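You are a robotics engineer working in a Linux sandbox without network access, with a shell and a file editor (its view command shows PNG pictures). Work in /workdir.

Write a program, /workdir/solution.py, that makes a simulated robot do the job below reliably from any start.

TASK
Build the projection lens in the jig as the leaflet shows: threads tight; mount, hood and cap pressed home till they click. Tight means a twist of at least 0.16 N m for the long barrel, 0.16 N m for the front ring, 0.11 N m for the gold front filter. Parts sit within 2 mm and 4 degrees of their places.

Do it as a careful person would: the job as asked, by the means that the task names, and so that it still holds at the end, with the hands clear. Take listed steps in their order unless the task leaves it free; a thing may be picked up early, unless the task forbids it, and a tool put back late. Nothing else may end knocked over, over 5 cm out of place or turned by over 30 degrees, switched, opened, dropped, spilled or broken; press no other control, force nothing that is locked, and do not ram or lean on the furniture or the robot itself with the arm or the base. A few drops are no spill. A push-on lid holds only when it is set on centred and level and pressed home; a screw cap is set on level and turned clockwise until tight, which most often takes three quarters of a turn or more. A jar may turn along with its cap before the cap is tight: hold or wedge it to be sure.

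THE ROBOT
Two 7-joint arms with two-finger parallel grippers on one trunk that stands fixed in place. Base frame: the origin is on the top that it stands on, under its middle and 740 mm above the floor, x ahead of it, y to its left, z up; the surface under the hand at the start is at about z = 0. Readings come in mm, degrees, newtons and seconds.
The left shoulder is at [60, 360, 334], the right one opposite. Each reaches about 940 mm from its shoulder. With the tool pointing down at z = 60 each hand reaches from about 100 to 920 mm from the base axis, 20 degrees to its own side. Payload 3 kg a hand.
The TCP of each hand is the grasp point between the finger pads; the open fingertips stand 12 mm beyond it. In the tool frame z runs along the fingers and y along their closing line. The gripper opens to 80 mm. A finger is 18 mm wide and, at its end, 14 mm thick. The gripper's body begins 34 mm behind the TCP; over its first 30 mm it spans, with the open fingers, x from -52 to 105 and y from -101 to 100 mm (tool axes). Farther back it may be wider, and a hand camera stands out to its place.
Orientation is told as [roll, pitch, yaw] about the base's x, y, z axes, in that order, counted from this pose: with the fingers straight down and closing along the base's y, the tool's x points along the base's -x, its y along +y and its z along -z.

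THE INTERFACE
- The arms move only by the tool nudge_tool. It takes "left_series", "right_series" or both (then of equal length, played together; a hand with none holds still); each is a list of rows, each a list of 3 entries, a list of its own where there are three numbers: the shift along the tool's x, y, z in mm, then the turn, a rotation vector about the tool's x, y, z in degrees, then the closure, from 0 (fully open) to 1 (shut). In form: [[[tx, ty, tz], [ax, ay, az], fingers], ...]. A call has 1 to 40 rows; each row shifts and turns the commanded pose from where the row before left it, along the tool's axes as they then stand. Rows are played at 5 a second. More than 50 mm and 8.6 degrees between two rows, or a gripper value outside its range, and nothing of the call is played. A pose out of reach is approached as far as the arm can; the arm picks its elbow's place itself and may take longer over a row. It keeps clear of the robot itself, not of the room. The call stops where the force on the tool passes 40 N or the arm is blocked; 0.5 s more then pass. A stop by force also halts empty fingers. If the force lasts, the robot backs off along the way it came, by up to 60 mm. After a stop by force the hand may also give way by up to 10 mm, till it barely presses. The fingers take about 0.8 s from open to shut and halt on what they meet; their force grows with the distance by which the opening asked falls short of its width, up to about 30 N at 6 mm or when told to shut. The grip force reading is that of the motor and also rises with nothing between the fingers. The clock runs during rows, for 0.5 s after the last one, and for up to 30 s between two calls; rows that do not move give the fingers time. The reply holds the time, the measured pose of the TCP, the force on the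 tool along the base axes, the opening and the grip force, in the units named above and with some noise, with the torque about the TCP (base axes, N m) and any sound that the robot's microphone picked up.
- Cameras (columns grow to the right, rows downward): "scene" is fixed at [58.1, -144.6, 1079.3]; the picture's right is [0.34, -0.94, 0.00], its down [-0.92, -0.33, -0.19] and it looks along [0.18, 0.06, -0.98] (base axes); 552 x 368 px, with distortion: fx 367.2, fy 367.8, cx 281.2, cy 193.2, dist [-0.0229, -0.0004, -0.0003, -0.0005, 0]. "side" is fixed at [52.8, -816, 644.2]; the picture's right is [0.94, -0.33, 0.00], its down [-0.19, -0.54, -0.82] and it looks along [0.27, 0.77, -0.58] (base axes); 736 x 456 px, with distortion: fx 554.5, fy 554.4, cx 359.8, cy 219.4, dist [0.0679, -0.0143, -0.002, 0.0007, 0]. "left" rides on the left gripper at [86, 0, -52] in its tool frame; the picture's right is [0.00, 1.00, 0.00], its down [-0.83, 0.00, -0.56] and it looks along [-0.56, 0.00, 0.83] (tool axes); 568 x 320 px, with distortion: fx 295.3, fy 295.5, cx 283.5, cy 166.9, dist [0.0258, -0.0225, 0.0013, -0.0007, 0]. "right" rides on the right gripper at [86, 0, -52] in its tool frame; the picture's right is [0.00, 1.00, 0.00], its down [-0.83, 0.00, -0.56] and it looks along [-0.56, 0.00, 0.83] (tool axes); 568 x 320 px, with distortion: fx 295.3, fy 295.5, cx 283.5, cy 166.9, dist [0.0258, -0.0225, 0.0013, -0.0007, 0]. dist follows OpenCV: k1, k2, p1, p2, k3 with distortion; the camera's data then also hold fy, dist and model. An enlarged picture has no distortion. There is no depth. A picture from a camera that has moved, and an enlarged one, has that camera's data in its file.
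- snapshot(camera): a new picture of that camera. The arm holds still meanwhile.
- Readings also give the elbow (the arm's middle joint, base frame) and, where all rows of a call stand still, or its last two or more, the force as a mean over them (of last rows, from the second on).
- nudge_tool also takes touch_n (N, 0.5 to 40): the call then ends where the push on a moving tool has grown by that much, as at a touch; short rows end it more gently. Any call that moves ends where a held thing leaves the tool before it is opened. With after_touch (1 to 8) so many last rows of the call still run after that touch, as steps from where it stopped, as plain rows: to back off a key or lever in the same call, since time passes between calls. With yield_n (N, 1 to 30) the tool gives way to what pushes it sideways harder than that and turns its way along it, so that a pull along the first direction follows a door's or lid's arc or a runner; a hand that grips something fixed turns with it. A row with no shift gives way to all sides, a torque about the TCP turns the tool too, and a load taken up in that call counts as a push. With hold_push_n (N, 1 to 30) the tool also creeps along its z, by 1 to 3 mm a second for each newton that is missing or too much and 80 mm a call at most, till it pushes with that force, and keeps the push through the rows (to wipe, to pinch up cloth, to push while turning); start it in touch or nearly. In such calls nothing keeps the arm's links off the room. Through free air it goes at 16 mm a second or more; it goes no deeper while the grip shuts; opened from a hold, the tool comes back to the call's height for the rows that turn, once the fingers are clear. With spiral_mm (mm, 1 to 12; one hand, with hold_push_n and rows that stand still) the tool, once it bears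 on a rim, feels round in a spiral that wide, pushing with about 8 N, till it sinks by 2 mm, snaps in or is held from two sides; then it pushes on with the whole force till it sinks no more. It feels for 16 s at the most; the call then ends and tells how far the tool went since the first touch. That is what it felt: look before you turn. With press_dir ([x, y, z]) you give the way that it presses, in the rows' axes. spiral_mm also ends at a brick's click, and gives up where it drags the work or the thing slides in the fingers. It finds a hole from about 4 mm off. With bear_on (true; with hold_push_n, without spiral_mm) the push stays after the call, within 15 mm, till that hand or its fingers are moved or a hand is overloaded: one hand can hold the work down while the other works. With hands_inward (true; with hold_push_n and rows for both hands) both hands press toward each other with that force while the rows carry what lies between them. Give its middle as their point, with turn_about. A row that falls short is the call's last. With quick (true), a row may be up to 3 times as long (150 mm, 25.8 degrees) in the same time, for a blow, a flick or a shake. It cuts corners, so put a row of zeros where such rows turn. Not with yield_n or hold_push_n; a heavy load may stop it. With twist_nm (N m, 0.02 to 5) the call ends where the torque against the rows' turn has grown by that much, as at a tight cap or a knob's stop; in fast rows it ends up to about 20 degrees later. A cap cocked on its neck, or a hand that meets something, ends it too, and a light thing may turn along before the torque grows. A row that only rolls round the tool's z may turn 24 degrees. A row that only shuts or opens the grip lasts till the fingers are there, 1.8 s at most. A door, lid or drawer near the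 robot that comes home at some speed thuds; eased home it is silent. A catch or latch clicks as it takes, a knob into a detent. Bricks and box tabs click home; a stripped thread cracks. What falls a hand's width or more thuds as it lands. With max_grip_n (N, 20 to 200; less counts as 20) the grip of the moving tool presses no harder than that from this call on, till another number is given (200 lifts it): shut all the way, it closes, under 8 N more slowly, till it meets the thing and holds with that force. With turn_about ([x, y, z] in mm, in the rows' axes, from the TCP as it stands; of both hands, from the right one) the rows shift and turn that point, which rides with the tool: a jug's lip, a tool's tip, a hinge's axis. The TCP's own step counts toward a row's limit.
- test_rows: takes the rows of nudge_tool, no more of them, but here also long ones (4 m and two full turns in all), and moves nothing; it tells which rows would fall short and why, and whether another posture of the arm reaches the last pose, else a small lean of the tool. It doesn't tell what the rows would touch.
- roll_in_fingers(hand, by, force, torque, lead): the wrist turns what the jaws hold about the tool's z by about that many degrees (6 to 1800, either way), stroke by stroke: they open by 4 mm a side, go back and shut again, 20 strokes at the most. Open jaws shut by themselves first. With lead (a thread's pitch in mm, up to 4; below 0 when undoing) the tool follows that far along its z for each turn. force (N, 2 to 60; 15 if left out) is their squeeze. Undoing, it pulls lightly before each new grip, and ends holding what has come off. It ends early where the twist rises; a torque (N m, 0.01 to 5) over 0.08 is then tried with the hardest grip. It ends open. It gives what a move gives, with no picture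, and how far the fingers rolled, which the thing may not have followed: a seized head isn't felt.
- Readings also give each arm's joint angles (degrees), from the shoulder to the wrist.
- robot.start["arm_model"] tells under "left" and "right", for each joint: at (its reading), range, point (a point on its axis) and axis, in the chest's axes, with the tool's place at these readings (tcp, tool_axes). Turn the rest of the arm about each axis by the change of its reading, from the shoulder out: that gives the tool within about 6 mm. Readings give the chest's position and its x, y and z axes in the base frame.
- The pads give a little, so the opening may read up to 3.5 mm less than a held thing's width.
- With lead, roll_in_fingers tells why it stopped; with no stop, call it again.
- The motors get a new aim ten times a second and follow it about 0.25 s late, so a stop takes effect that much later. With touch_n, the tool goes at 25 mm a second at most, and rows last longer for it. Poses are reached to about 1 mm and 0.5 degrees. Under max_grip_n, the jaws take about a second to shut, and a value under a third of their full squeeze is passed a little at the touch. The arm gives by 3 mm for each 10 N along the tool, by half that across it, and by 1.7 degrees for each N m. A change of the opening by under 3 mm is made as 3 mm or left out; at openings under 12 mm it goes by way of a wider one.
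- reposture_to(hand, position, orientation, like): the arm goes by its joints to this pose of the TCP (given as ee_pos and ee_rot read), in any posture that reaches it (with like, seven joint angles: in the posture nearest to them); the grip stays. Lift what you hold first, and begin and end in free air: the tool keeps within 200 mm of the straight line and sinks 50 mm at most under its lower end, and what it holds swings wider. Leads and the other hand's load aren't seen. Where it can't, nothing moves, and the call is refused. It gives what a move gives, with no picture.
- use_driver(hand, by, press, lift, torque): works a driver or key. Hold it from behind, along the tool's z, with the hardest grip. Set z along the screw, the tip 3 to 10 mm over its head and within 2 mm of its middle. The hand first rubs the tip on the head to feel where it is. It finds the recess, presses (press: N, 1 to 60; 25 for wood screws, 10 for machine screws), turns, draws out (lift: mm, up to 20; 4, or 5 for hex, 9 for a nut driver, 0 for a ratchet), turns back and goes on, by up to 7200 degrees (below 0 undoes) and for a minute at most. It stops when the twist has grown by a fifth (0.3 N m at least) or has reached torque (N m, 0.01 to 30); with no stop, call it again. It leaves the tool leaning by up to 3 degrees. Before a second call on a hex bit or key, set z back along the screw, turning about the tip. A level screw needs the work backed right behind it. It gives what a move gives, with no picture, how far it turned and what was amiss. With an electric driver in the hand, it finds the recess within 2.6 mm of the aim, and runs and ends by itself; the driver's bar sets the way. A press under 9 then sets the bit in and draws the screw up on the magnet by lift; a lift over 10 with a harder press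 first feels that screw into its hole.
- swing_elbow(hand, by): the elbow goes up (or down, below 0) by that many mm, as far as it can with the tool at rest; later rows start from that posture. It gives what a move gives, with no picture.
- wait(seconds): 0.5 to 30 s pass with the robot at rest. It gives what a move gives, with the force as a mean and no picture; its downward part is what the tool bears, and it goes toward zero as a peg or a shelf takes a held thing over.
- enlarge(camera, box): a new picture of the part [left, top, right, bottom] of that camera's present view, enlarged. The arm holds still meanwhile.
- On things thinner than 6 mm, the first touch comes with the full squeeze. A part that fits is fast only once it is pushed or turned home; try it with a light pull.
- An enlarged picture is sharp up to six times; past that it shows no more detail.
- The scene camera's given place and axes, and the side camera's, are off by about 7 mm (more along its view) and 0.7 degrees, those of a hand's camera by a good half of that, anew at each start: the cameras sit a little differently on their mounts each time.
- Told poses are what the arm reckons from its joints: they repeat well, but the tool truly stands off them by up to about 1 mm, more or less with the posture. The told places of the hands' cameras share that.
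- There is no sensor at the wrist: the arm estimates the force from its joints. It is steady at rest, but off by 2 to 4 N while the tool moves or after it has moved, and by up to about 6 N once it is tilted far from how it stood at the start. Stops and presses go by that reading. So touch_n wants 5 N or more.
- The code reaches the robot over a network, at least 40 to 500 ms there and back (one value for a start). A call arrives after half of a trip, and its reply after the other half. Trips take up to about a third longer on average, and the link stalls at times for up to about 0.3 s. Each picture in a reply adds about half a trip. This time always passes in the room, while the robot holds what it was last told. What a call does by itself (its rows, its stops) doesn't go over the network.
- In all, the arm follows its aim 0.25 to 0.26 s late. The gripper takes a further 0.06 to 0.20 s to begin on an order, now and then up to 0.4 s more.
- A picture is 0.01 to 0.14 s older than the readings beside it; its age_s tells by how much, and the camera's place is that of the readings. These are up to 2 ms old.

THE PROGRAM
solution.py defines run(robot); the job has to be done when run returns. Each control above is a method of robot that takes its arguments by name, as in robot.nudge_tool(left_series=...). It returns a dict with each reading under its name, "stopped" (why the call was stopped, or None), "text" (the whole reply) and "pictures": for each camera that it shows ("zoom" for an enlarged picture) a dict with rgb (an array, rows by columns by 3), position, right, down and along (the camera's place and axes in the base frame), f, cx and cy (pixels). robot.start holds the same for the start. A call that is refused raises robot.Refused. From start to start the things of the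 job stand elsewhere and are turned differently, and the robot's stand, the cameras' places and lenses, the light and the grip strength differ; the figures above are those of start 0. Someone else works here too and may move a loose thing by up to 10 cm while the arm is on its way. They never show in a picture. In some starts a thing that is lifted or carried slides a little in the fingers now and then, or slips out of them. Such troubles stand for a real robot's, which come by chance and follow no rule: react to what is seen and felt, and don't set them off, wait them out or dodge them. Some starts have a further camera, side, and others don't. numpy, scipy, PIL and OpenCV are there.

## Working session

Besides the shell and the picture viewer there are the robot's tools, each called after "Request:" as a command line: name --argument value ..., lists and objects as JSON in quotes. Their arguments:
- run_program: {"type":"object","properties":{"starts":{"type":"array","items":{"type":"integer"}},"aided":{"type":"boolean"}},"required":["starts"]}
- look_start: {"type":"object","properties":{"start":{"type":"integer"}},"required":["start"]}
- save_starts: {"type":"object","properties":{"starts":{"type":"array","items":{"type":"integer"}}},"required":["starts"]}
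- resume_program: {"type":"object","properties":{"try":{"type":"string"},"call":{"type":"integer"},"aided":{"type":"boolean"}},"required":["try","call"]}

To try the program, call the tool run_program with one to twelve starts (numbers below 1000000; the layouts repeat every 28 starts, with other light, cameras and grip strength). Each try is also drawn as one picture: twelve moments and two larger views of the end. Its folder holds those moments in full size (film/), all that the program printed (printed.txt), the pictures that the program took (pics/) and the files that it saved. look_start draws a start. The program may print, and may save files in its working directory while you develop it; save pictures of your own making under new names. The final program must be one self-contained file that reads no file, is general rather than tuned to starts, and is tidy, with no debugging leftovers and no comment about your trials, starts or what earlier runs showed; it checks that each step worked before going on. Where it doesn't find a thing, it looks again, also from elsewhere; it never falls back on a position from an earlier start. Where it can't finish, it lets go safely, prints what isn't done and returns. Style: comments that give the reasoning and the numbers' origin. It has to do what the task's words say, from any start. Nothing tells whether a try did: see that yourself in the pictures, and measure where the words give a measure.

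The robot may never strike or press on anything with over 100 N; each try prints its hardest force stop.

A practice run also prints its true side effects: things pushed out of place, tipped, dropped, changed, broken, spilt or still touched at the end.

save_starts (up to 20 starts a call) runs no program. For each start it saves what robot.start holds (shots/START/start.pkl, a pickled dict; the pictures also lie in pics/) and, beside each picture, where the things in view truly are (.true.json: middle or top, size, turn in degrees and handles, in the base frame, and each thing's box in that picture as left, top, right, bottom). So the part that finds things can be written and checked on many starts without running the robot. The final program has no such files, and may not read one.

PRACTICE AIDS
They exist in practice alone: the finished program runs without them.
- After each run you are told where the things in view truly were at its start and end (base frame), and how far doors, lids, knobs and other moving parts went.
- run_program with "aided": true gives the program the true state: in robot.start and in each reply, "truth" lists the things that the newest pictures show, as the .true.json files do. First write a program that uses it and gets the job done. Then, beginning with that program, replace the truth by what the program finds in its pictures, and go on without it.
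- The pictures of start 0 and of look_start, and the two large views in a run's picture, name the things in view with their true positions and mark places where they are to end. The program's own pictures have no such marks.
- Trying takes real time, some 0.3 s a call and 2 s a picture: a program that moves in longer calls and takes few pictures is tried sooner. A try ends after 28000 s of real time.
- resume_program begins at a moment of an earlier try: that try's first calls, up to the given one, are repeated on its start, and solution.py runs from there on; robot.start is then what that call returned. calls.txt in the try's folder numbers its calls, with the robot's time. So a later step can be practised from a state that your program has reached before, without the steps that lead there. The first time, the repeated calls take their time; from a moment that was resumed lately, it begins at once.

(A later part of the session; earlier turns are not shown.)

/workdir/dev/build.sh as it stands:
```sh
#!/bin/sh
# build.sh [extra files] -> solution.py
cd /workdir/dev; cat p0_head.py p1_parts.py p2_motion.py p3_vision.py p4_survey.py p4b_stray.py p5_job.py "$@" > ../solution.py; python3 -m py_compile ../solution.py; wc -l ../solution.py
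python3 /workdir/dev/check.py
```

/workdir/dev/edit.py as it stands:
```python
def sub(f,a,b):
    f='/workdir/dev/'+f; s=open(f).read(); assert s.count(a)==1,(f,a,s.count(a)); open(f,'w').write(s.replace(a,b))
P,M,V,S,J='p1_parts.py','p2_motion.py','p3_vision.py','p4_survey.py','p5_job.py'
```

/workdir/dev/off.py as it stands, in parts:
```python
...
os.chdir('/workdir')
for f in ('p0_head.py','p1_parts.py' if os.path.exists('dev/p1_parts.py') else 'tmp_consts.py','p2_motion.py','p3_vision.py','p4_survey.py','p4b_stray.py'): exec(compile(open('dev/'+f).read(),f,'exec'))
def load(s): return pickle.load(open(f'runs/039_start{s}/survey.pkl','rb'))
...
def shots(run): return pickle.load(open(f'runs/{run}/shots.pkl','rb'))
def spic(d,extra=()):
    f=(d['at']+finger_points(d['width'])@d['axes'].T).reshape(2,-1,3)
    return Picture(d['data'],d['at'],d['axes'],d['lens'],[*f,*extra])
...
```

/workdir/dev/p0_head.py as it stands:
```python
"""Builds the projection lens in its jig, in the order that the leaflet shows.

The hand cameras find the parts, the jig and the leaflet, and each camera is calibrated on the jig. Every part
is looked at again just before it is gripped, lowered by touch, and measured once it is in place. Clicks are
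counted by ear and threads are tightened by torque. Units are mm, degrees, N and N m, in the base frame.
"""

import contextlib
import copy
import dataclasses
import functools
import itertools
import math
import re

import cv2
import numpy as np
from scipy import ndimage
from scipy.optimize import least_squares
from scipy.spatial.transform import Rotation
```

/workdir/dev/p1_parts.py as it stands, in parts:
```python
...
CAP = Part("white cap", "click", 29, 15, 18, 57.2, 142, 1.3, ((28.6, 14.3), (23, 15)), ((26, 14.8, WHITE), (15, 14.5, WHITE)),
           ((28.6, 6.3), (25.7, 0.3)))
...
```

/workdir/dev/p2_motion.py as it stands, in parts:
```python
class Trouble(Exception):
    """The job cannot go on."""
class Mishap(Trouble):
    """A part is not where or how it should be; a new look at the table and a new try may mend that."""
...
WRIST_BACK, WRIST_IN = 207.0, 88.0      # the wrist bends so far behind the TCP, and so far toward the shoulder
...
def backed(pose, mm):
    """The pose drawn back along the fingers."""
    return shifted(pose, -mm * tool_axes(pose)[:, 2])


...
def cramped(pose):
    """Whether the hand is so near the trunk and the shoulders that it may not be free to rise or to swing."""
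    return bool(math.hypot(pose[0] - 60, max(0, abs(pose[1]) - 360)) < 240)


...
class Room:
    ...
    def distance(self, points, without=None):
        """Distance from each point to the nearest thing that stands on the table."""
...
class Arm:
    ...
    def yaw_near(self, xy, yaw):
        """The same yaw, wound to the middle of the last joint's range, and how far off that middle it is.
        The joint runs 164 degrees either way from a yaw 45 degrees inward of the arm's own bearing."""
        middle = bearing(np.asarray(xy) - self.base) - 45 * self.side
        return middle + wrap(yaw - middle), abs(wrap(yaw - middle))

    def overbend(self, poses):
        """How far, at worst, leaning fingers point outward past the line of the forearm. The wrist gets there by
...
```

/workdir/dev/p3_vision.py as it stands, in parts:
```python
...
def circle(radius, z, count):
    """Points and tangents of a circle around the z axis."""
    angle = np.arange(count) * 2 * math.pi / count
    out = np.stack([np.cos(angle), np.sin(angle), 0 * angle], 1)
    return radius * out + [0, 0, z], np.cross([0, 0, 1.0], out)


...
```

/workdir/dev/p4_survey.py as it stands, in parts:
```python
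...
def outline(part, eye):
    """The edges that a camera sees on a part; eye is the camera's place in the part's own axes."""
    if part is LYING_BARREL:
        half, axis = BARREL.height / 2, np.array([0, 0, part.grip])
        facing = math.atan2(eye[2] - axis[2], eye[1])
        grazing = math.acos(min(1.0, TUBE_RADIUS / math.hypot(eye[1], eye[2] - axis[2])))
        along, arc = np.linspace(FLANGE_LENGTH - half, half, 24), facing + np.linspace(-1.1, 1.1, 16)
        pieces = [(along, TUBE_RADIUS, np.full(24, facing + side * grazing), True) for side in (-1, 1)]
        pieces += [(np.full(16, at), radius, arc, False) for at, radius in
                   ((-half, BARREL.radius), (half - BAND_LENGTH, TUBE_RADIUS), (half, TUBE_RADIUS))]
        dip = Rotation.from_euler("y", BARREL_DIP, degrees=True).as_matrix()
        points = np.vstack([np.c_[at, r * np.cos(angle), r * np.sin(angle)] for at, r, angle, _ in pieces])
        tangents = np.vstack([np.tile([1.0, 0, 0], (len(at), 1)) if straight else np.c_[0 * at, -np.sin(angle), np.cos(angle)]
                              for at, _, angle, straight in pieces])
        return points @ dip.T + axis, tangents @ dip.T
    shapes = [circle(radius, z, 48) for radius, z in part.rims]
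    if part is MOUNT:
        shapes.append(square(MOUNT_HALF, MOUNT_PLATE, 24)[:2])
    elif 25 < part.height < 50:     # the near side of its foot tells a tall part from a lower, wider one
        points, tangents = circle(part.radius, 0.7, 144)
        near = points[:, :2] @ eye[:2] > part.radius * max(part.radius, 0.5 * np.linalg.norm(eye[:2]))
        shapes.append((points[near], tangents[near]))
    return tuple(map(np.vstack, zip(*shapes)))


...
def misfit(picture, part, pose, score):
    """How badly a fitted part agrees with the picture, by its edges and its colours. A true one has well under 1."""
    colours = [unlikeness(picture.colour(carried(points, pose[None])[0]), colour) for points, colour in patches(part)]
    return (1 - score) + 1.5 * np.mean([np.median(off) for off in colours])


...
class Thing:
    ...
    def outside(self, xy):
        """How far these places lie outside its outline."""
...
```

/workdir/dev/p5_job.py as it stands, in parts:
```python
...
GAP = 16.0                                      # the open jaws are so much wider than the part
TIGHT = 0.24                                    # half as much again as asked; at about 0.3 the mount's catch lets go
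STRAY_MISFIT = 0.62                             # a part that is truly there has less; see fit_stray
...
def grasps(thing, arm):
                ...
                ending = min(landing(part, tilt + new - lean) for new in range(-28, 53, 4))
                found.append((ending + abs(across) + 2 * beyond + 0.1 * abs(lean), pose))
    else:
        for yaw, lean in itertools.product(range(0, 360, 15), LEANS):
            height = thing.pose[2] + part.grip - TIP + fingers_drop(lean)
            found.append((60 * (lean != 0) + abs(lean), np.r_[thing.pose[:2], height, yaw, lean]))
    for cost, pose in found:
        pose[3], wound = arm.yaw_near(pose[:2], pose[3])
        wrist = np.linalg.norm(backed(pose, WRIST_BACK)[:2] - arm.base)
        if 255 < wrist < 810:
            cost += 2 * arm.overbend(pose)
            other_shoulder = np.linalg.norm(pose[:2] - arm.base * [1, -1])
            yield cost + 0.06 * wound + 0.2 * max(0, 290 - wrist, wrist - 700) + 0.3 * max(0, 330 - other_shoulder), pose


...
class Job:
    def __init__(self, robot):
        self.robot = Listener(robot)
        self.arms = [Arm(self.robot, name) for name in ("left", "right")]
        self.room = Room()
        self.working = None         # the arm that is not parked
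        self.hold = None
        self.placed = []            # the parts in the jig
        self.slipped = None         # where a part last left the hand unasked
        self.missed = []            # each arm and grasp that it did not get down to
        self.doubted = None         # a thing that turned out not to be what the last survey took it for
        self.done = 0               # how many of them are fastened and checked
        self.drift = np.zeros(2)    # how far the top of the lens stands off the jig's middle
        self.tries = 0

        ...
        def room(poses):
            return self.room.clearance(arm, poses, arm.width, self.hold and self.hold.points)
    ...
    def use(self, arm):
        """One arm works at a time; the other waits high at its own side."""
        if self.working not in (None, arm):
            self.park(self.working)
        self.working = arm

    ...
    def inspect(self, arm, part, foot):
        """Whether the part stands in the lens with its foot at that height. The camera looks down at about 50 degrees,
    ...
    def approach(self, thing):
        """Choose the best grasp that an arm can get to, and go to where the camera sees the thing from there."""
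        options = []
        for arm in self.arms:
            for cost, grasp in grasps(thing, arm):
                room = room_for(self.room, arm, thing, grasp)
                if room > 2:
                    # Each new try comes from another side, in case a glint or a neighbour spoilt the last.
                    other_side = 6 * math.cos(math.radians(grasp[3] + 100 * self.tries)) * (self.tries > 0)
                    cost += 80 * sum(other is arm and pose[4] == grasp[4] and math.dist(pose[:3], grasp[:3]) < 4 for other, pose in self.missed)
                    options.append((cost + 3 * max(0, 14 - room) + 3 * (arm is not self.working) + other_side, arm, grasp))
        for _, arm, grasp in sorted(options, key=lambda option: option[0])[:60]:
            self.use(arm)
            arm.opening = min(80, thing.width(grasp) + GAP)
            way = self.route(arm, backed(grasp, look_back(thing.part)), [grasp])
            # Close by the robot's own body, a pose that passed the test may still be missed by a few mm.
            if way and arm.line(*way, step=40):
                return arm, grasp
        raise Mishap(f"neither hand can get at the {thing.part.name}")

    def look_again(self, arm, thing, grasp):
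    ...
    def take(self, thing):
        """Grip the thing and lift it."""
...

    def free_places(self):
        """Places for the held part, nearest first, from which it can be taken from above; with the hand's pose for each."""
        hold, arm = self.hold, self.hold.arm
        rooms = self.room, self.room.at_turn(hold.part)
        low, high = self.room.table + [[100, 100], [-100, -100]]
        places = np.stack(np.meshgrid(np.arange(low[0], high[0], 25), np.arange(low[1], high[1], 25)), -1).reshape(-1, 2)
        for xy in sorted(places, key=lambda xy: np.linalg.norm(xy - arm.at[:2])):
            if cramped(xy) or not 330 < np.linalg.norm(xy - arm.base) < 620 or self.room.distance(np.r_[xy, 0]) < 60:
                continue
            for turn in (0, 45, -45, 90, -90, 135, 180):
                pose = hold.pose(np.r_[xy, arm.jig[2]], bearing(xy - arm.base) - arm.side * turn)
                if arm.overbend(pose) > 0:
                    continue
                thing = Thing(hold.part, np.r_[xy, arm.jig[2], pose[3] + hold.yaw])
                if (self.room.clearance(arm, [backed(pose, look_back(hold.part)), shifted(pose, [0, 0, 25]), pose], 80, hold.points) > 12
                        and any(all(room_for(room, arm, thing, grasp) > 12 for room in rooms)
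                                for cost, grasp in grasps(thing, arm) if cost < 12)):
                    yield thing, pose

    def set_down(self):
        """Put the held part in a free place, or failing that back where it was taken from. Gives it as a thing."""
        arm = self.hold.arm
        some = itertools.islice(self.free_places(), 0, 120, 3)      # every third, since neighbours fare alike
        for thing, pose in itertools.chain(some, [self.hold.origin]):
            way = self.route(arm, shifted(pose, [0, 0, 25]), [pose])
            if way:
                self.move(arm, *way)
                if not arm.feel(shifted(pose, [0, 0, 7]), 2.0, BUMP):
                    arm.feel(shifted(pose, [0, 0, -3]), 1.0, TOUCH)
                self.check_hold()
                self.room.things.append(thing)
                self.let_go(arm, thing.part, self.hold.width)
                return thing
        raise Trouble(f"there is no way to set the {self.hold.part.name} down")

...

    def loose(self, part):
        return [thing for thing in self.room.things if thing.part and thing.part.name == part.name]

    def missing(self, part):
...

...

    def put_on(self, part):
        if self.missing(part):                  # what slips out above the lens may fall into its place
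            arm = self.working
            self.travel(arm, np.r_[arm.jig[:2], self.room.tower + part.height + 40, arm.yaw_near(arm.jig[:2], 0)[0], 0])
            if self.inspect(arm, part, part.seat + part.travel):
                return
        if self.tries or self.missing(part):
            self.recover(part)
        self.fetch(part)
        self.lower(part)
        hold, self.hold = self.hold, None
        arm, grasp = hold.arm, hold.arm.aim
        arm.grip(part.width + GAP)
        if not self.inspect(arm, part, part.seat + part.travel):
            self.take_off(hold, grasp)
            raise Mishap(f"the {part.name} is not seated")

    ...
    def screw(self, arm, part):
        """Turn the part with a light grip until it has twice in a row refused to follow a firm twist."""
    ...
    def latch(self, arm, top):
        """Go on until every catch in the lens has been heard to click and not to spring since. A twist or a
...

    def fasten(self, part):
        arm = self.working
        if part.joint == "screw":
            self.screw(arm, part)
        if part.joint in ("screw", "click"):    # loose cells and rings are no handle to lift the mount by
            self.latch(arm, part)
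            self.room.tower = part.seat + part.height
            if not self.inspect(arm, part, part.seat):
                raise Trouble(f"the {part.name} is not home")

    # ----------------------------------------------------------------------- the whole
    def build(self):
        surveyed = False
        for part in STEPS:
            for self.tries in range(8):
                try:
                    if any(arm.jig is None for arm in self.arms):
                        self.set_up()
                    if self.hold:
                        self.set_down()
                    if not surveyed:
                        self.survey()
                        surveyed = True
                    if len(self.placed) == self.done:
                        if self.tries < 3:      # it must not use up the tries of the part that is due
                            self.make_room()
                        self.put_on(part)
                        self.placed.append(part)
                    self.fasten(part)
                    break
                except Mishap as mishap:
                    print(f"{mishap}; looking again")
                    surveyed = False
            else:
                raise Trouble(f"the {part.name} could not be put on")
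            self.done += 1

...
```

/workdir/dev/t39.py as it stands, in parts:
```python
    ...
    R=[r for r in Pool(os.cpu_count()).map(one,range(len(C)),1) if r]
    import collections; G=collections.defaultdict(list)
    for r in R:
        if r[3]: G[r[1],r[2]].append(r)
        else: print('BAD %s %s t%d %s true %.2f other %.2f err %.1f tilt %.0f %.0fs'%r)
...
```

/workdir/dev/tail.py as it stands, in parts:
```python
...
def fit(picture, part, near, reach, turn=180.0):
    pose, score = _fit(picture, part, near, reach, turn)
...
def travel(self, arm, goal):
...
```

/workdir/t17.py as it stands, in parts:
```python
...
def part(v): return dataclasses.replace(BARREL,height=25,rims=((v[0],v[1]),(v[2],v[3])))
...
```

View /workdir/pics/a.png

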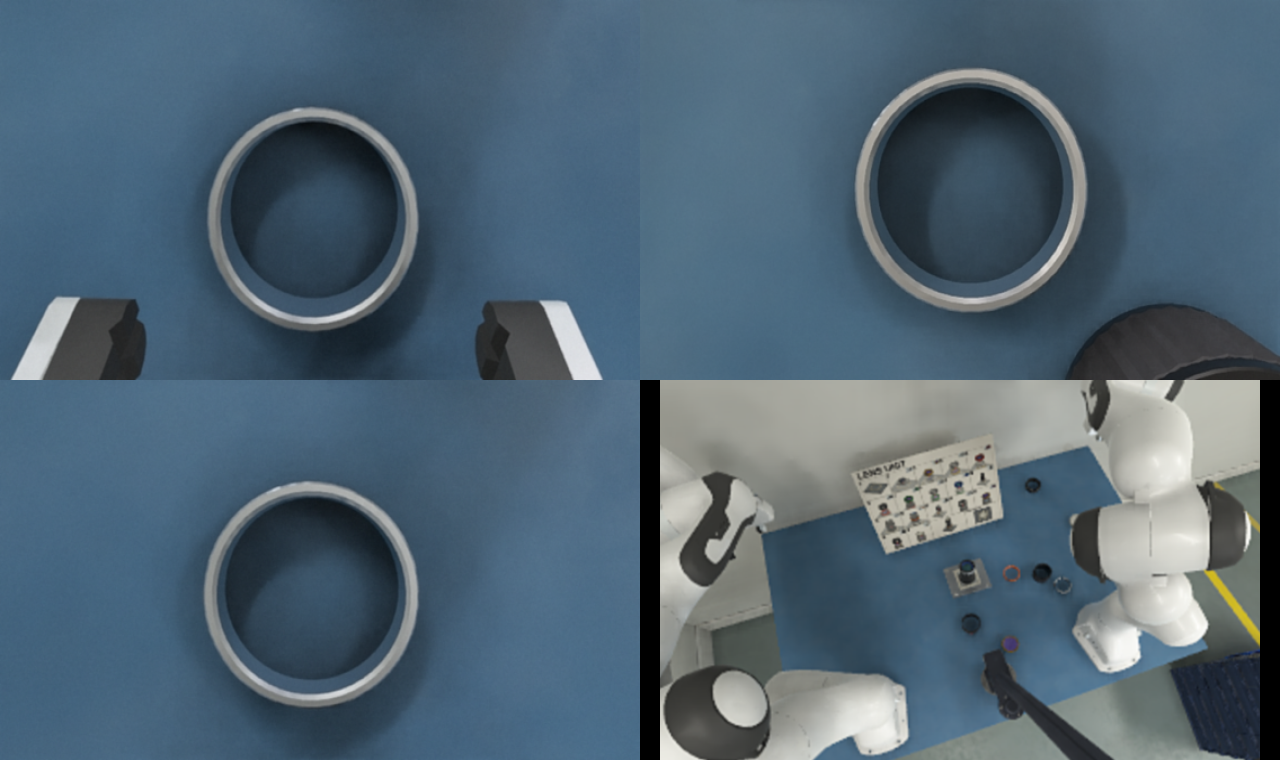

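```bash
cd /workdir && cat > dev/t43.py <<'EOF'
import glob,re,math
ok=[];cost=[]
for f in sorted(glob.glob('runs/05[2-7]_start*/log.txt')):
    n=0;on=False;xy=None
    for l in open(f):
        if l.startswith('> approach'):
            n={'left':0,'right':0};on=True;xy=[float(x) for x in re.search(r'\[(.*?)\]',l)[1].split(',')[:2]]
        elif on and 'test:' in l: n['left' if 'left hand' in l else 'right']+=1
        elif on and ('< approach' in l or '!! approach' in l):
            on=False
            m=re.search(r'\((\w), \[(.*?)\]',l)
            if m:
                p=[float(x) for x in m[2].split(',')]; s=1 if m[1]=='L' else -1
                ok.append((round(math.dist(p[:2],(60,-360*s))),p[4],[round(x) for x in p[:2]],sum(n.values())))
            for a,s in (('left',1),('right',-1)):
                if n[a]>40: cost.append((round(math.dist(xy,(60,-360*s))),round(math.dist(xy,(60,360*s))),n[a],(m[1]+str(int(p[4]))) if m else '-',a[0]))
print(sorted(ok)[:14]); print(sorted(set(cost)))
EOF
python3 dev/t43.py
```

```text
[(161, 0.0, [207, 293], 0), (167, 0.0, [181, -244], 0), (168, 0.0, [182, -244], 0), (173, 0.0, [222, -298], 0), (176, -12.0, [22, 188], 624), (176, 0.0, [21, 189], 22), (177, 0.0, [151, -208], 0), (180, 0.0, [75, 181], 0), (181, 0.0, [161, 210], 0), (182, 0.0, [76, 179], 0), (182, 0.0, [161, 209], 0), (189, 0.0, [191, -224], 0), (190, 0.0, [192, -223], 0), (192, 0.0, [192, -220], 5)]
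[(124, 720, 270, 'R52', 'l'), (129, 668, 262, 'R52', 'l'), (129, 668, 270, 'R52', 'l'), (131, 597, 270, 'R52', 'l'), (131, 667, 270, 'R52', 'l'), (131, 698, 270, 'R52', 'l'), (134, 616, 270, 'R52', 'l'), (135, 616, 270, 'R52', 'l'), (140, 587, 270, 'L45', 'r'), (144, 584, 203, 'L45', 'r'), (145, 626, 184, 'R45', 'l'), (146, 625, 270, 'R45', 'l'), (147, 582, 202, 'L45', 'r'), (147, 587, 270, 'L45', 'r'), (147, 621, 270, 'R45', 'l'), (148, 587, 238, 'L45', 'r'), (148, 714, 237, 'L45', 'r'), (150, 647, 270, 'R35', 'l'), (150, 710, 463, 'R45', 'l'), (151, 646, 268, 'R45', 'l'), (154, 685, 270, 'R35', 'l'), (155, 685, 223, 'R35', 'l'), (159, 713, 219, 'R35', 'l'), (160, 653, 54, 'R45', 'l'), (160, 653, 270, 'R35', 'l'), (162, 670, 270, 'L35', 'r'), (162, 671, 270, 'L35', 'r'), (165, 678, 237, 'R35', 'l'), (165, 679, 239, 'R35', 'l'), (167, 678, 749, '-', 'l'), (168, 677, 821, '-', 'l'), (168, 678, 772, '-', 'l'), (168, 678, 796, '-', 'l'), (171, 651, 276, 'L35', 'r'), (172, 648, 270, 'L35', 'r'), (172, 781, 256, 'R25', 'l'), (173, 677, 513, 'R25', 'l'), (174, 780, 252, 'R25', 'l'), (176, 550, 261, 'R-12', 'r'), (177, 548, 270, '-', 'r'), (178, 573, 270, 'L-24', 'r'), (182, 722, 270, 'L25', 'r'), (183, 722, 264, 'L25', 'r'), (187, 794, 63, 'R25', 'l'), (197, 639, 57, 'R0', 'r'), (216, 613, 159, 'L0', 'l'), (217, 752, 424, 'L25', 'r'), (224, 765, 230, 'R-12', 'l'), (231, 781, 245, 'L-12', 'r'), (232, 779, 242, 'L-12', 'r'), (240, 511, 432, 'R-12', 'l'), (245, 779, 184, 'L-12', 'r'), (251, 780, 157, 'R-12', 'l'), (362, 456, 126, 'L0', 'r'), (434, 287, 84, 'L-24', 'l'), (548, 177, 418, '-', 'l'), (550, 176, 363, 'R-12', 'l'), (854, 366, 154, 'R0', 'r'), (1040, 510, 80, 'R0', 'r')]
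```

```bash
cd /workdir && cat > /tmp/e2.py <<'EOF'
exec(open('/workdir/dev/edit.py').read())
sub(J,'''        wrist = np.linalg.norm(backed(pose, WRIST_BACK)[:2] - arm.base)
        if 255 < wrist < 810:
            cost += 2 * arm.overbend(pose)
            other_shoulder = np.linalg.norm(pose[:2] - arm.base * [1, -1])
''','''        wrist = np.linalg.norm(backed(pose, WRIST_BACK)[:2] - arm.base)
        other_shoulder = np.linalg.norm(pose[:2] - arm.base * [1, -1])
        if 255 < wrist < 810 and other_shoulder > 155:      # beyond these limits the robot finds no grasp in reach
            cost += 2 * arm.overbend(pose)
''')
sub(J,'''        for _, arm, grasp in sorted(options, key=lambda option: option[0])[:60]:
            self.use(arm)
''','''        tried = collections.Counter()
        for _, arm, grasp in sorted(options, key=lambda option: option[0]):
            tried[arm, grasp[4]] += 1
            if tried[arm, grasp[4]] > 16:       # the rest with this hand and this lean will fare alike
                continue
            self.use(arm)
''')
sub('p0_head.py','import contextlib\n','import collections\nimport contextlib\n')
sub(J,'''        raise Mishap(f"neither hand can get at the {thing.part.name}")
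''','''        self.hemmed = thing.pose[:2]
        raise Mishap(f"neither hand can get at the {thing.part.name}")
''')
sub(J,'''        self.missed = []  ''','''        self.hemmed = None          # where a part stands that no hand could get at
        self.missed = []  ''')
sub(J,'''    def set_down(self):
        """Put the held part in a free place, or failing that back where it was taken from. Gives it as a thing."""
        arm = self.hold.arm
        some = itertools.islice(self.free_places(), 0, 120, 3)      # every third, since neighbours fare alike
''','''    def set_down(self, shun=()):
        """Put the held part in a free place, or failing that back where it was taken from. Gives it as a thing."""
        arm = self.hold.arm
        some = itertools.islice(self.free_places(shun), 0, 120, 3)      # every third, since neighbours fare alike
''')
sub(J,'''    def free_places(self):
        """Places for the held part, nearest first, from which it can be taken from above; with the hand's pose for each."""
''','''    def free_places(self, shun):
        """Places for the held part, nearest first, from which it can be taken from above; with the hand's pose for each.
        shun: places that it is to leave a hand's room around."""
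''')
sub(J,'''            if cramped(xy) or not 330 < np.linalg.norm(xy - arm.base) < 620 or self.room.distance(np.r_[xy, 0]) < 60:
                continue
''','''            if (cramped(xy) or not 330 < np.linalg.norm(xy - arm.base) < 620 or self.room.distance(np.r_[xy, 0]) < 60
                    or any(math.dist(xy, place) < HAND_ROOM for place in shun)):
                continue
''')
sub(J,'''    def loose(self, part):
''','''    def clear_round(self, xy):
        """Move the nearest neighbour away from a part that no hand could get at."""
        near = [thing for thing in self.room.things if thing.part and thing.outside(xy) > 0 and math.dist(thing.pose[:2], xy) < HAND_ROOM]
        if near:
            self.take(min(near, key=lambda thing: thing.outside(xy) - thing.top))       # a tall one is more in the way
            self.set_down([xy])

    def loose(self, part):
''')
sub(J,'''TIGHT = 0.24 ''','''HAND_ROOM = 170.0                               # a leaning palm and camera come down within this distance of a grasp
TIGHT = 0.24 ''')
sub(J,'''                    if len(self.placed) == self.done:
                        if self.tries < 3: ''','''                    if len(self.placed) == self.done:
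                        hemmed, self.hemmed = self.hemmed, None
                        if hemmed is not None:
                            self.clear_round(hemmed)
                        if self.tries < 3: ''')
sub(J,'''    def put_on(self, part):
        if self.missing(part):                  # what slips out above the lens may fall into its place
            arm = self.working
            self.travel(arm, np.r_[arm.jig[:2], self.room.tower + part.height + 40, arm.yaw_near(arm.jig[:2], 0)[0], 0])
            if self.inspect(arm, part, part.seat + part.travel):
                return
''','''    def hover(self, part):
        """The working arm, brought above the lens if it is elsewhere, with its jaws open for the part."""
        arm = self.working
        if math.dist(arm.at[:2], arm.jig[:2]) > 5:
            arm.opening = part.width + GAP
            self.travel(arm, np.r_[arm.jig[:2], self.room.tower + part.height + 40, arm.yaw_near(arm.jig[:2], 0)[0], 0])
        return arm

    def put_on(self, part):
        # What slips out above the lens may fall into its place.
        if self.missing(part) and self.inspect(self.hover(part), part, part.seat + part.travel):
            return
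''')
sub(J,'''    def fasten(self, part):
        arm = self.working
        if part.joint == "screw":
            self.screw(arm, part)
        if part.joint in ("screw", "click"):    # loose cells and rings are no handle to lift the mount by
            self.latch(arm, part)
            self.room.tower = part.seat + part.height
            if not self.inspect(arm, part, part.seat):
                raise Trouble(f"the {part.name} is not home")
''','''    def fasten(self, part):
        if part.joint in ("screw", "click"):    # loose cells and rings are no handle to lift the mount by
            arm = self.hover(part)
            if part.joint == "screw":
                self.screw(arm, part)
            self.latch(arm, part)
            self.room.tower = part.seat + part.height
            if not self.inspect(arm, part, part.seat):
                raise Mishap(f"the {part.name} does not look home")
''')
sub(S,'''    elif 25 < part.height < 50:     # the near side of its foot tells a tall part from a lower, wider one
        points, tangents = circle(part.radius, 0.7, 144)
''','''    elif 25 < part.height < 50 or part is CAP:
        # The near side of its foot tells a tall part from a lower, wider one, and is far clearer than the cap's white top.
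        points, tangents = circle(*(CAP.under[0] if part is CAP else (part.radius, 0.7)), 144)
''')
EOF
cp dev/p4_survey.py /tmp/p4_old.py; python3 /tmp/e2.py && dev/build.sh tail.py
cat > dev/t44.py <<'EOF'
exec(open('/workdir/dev/off.py').read())
new=outline; ns=dict(globals()); exec(open('/tmp/p4_old.py').read(),ns); old=ns['outline']
import collections
R=collections.defaultdict(list)
for run in sorted(glob.glob('runs/05[347]_start*')):
    for d in shots(run[5:]):
        if d['tag'] not in('inspect','take') or not d['truth'] or d['around'] is None: continue
        t=min(d['truth'],key=lambda t: np.linalg.norm(np.array(t['centre'])-d['around']))
        if t['name']!='white lens cap' or t['tilt']>2: continue
        p=spic(d); z=d['around'][2]-(15 if d['tag']=='inspect' else 18)
        row=[]
        for name,o in(('old',old),('new',new)):
            outline=o
            pose,score=fit(p,CAP,np.r_[d['around'][:2],z,0],8 if d['tag']=='inspect' else 10,6)
            R[d['tag'],name].append((np.linalg.norm(pose[:2]-t['centre'][:2]),score,misfit(p,CAP,pose,score)))
for k,v in sorted(R.items()):
    v=np.array(v); print(k,len(v),'err',np.round(np.percentile(v[:,0],[50,90,100]),2),'score',np.round(np.percentile(v[:,1],[0,10,50]),2),'misfit',np.round(np.percentile(v[:,2],[50,100]),2))
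EOF
python3 dev/t44.py
```

```text
1782 ../solution.py
undefined set() set() unused []
('inspect', 'new') 64 err [0.49 0.89 1.53] score [0.62 0.67 0.7 ] misfit [0.4  0.59]
('inspect', 'old') 64 err [0.52 1.51 4.11] score [0.38 0.5  0.59] misfit [0.52 0.71]
('take', 'new') 35 err [0.69 1.12 1.38] score [0.68 0.71 0.73] misfit [0.36 0.5 ]
('take', 'old') 35 err [0.65 1.07 1.17] score [0.59 0.62 0.66] misfit [0.44 0.6 ]
```

```bash
cd /workdir && cat > dev/t45.py <<'EOF'
import glob,re,math,collections,numpy as np,sys
R=collections.defaultdict(list)
for f in sorted(glob.glob('runs/%s_start*/log.txt'%sys.argv[1])):
    st='';t=None
    for l in open(f):
        if l.startswith('> inspect'): st='insp'
        elif l.startswith('> approach'): st='take'
        elif l.startswith('     truth'): t=l
        elif l.startswith('     fit') and t:
            m=re.match(r'\s+fit (.*?) \[(.*?)\] ([\d.]+) misfit ([\d.]+)',l); p=[float(x) for x in m[2].split(',')]
            c=[float(x) for x in re.search(r'\((.*?)\)',t)[1].split(',')]
            R[m[1],st].append((math.dist(p[:2],c[:2]),float(m[3]),f[5:17])); t=None
for k,v in sorted(R.items()):
    e=np.array([x[0] for x in v]); s=np.array([x[1] for x in v]); ok=e<15
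    print('%-18s %s n%3d err50/95/max %.1f %.1f %.1f  score min/5/50 %.2f %.2f %.2f'%(*k,ok.sum(),*np.percentile(e[ok],[50,95,100]),*np.percentile(s[ok],[0,5,50])),[x[2] for x in v if 2.2<x[0]<15][:3])
EOF
python3 dev/t45.py '05[347]'
```

```text
aperture ring      take n 40 err50/95/max 0.7 1.5 2.3  score min/5/50 0.86 0.87 0.88 ['054_start173']
aperture stop      insp n 35 err50/95/max 0.8 1.7 1.8  score min/5/50 0.75 0.76 0.78 []
aperture stop      take n 38 err50/95/max 0.7 1.4 1.5  score min/5/50 0.73 0.77 0.79 []
blue cell          insp n 34 err50/95/max 0.7 1.0 2.2  score min/5/50 0.64 0.66 0.74 []
blue cell          take n 37 err50/95/max 0.7 1.2 1.7  score min/5/50 0.70 0.70 0.73 []
focus ring         take n 34 err50/95/max 0.9 1.6 2.0  score min/5/50 0.77 0.78 0.81 []
front ring         insp n 62 err50/95/max 0.5 1.2 1.7  score min/5/50 0.71 0.73 0.76 []
front ring         take n 36 err50/95/max 0.7 1.3 2.1  score min/5/50 0.70 0.72 0.76 []
gold cell          insp n 35 err50/95/max 0.6 1.3 1.7  score min/5/50 0.78 0.80 0.83 []
gold cell          take n 39 err50/95/max 0.7 1.4 2.0  score min/5/50 0.80 0.83 0.85 []
gold front filter  insp n 62 err50/95/max 0.3 0.8 1.1  score min/5/50 0.83 0.83 0.85 []
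gold front filter  take n 36 err50/95/max 0.6 1.5 1.8  score min/5/50 0.83 0.83 0.85 []
green cell         insp n 35 err50/95/max 0.7 1.4 1.7  score min/5/50 0.70 0.72 0.76 []
green cell         take n 38 err50/95/max 0.6 1.4 2.1  score min/5/50 0.72 0.73 0.76 []
lens hood          insp n 60 err50/95/max 0.5 1.0 1.7  score min/5/50 0.72 0.73 0.77 []
lens hood          take n 38 err50/95/max 0.6 1.5 1.6  score min/5/50 0.73 0.76 0.78 []
long barrel        insp n 68 err50/95/max 0.6 1.6 2.2  score min/5/50 0.80 0.81 0.84 ['057_start223']
long barrel        take n 35 err50/95/max 0.8 1.6 2.7  score min/5/50 0.84 0.87 0.88 ['054_start173']
long barrel_       take n 47 err50/95/max 0.8 2.3 2.5  score min/5/50 0.57 0.58 0.65 ['053_start160', '054_start180', '057_start233']
orange trim ring   take n 43 err50/95/max 0.6 1.2 1.7  score min/5/50 0.81 0.83 0.84 []
red cell           insp n 35 err50/95/max 0.8 1.5 1.8  score min/5/50 0.77 0.77 0.80 []
red cell           take n 36 err50/95/max 0.6 1.0 1.6  score min/5/50 0.79 0.79 0.81 []
spacer ring        insp n 84 err50/95/max 0.8 10.5 10.9  score min/5/50 0.46 0.48 0.78 ['054_start170', '054_start170', '054_start170']
spacer ring        take n 79 err50/95/max 0.6 1.4 2.5  score min/5/50 0.69 0.79 0.84 ['054_start194']
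square mount       insp n 70 err50/95/max 0.7 1.4 2.0  score min/5/50 0.53 0.58 0.66 []
square mount       take n 40 err50/95/max 0.8 1.6 2.0  score min/5/50 0.66 0.68 0.72 []
white cap          insp n 64 err50/95/max 0.5 3.3 4.1  score min/5/50 0.38 0.40 0.59 ['053_start161', '054_start169', '057_start227']
white cap          take n 35 err50/95/max 0.6 1.1 1.2  score min/5/50 0.59 0.62 0.66 []
```

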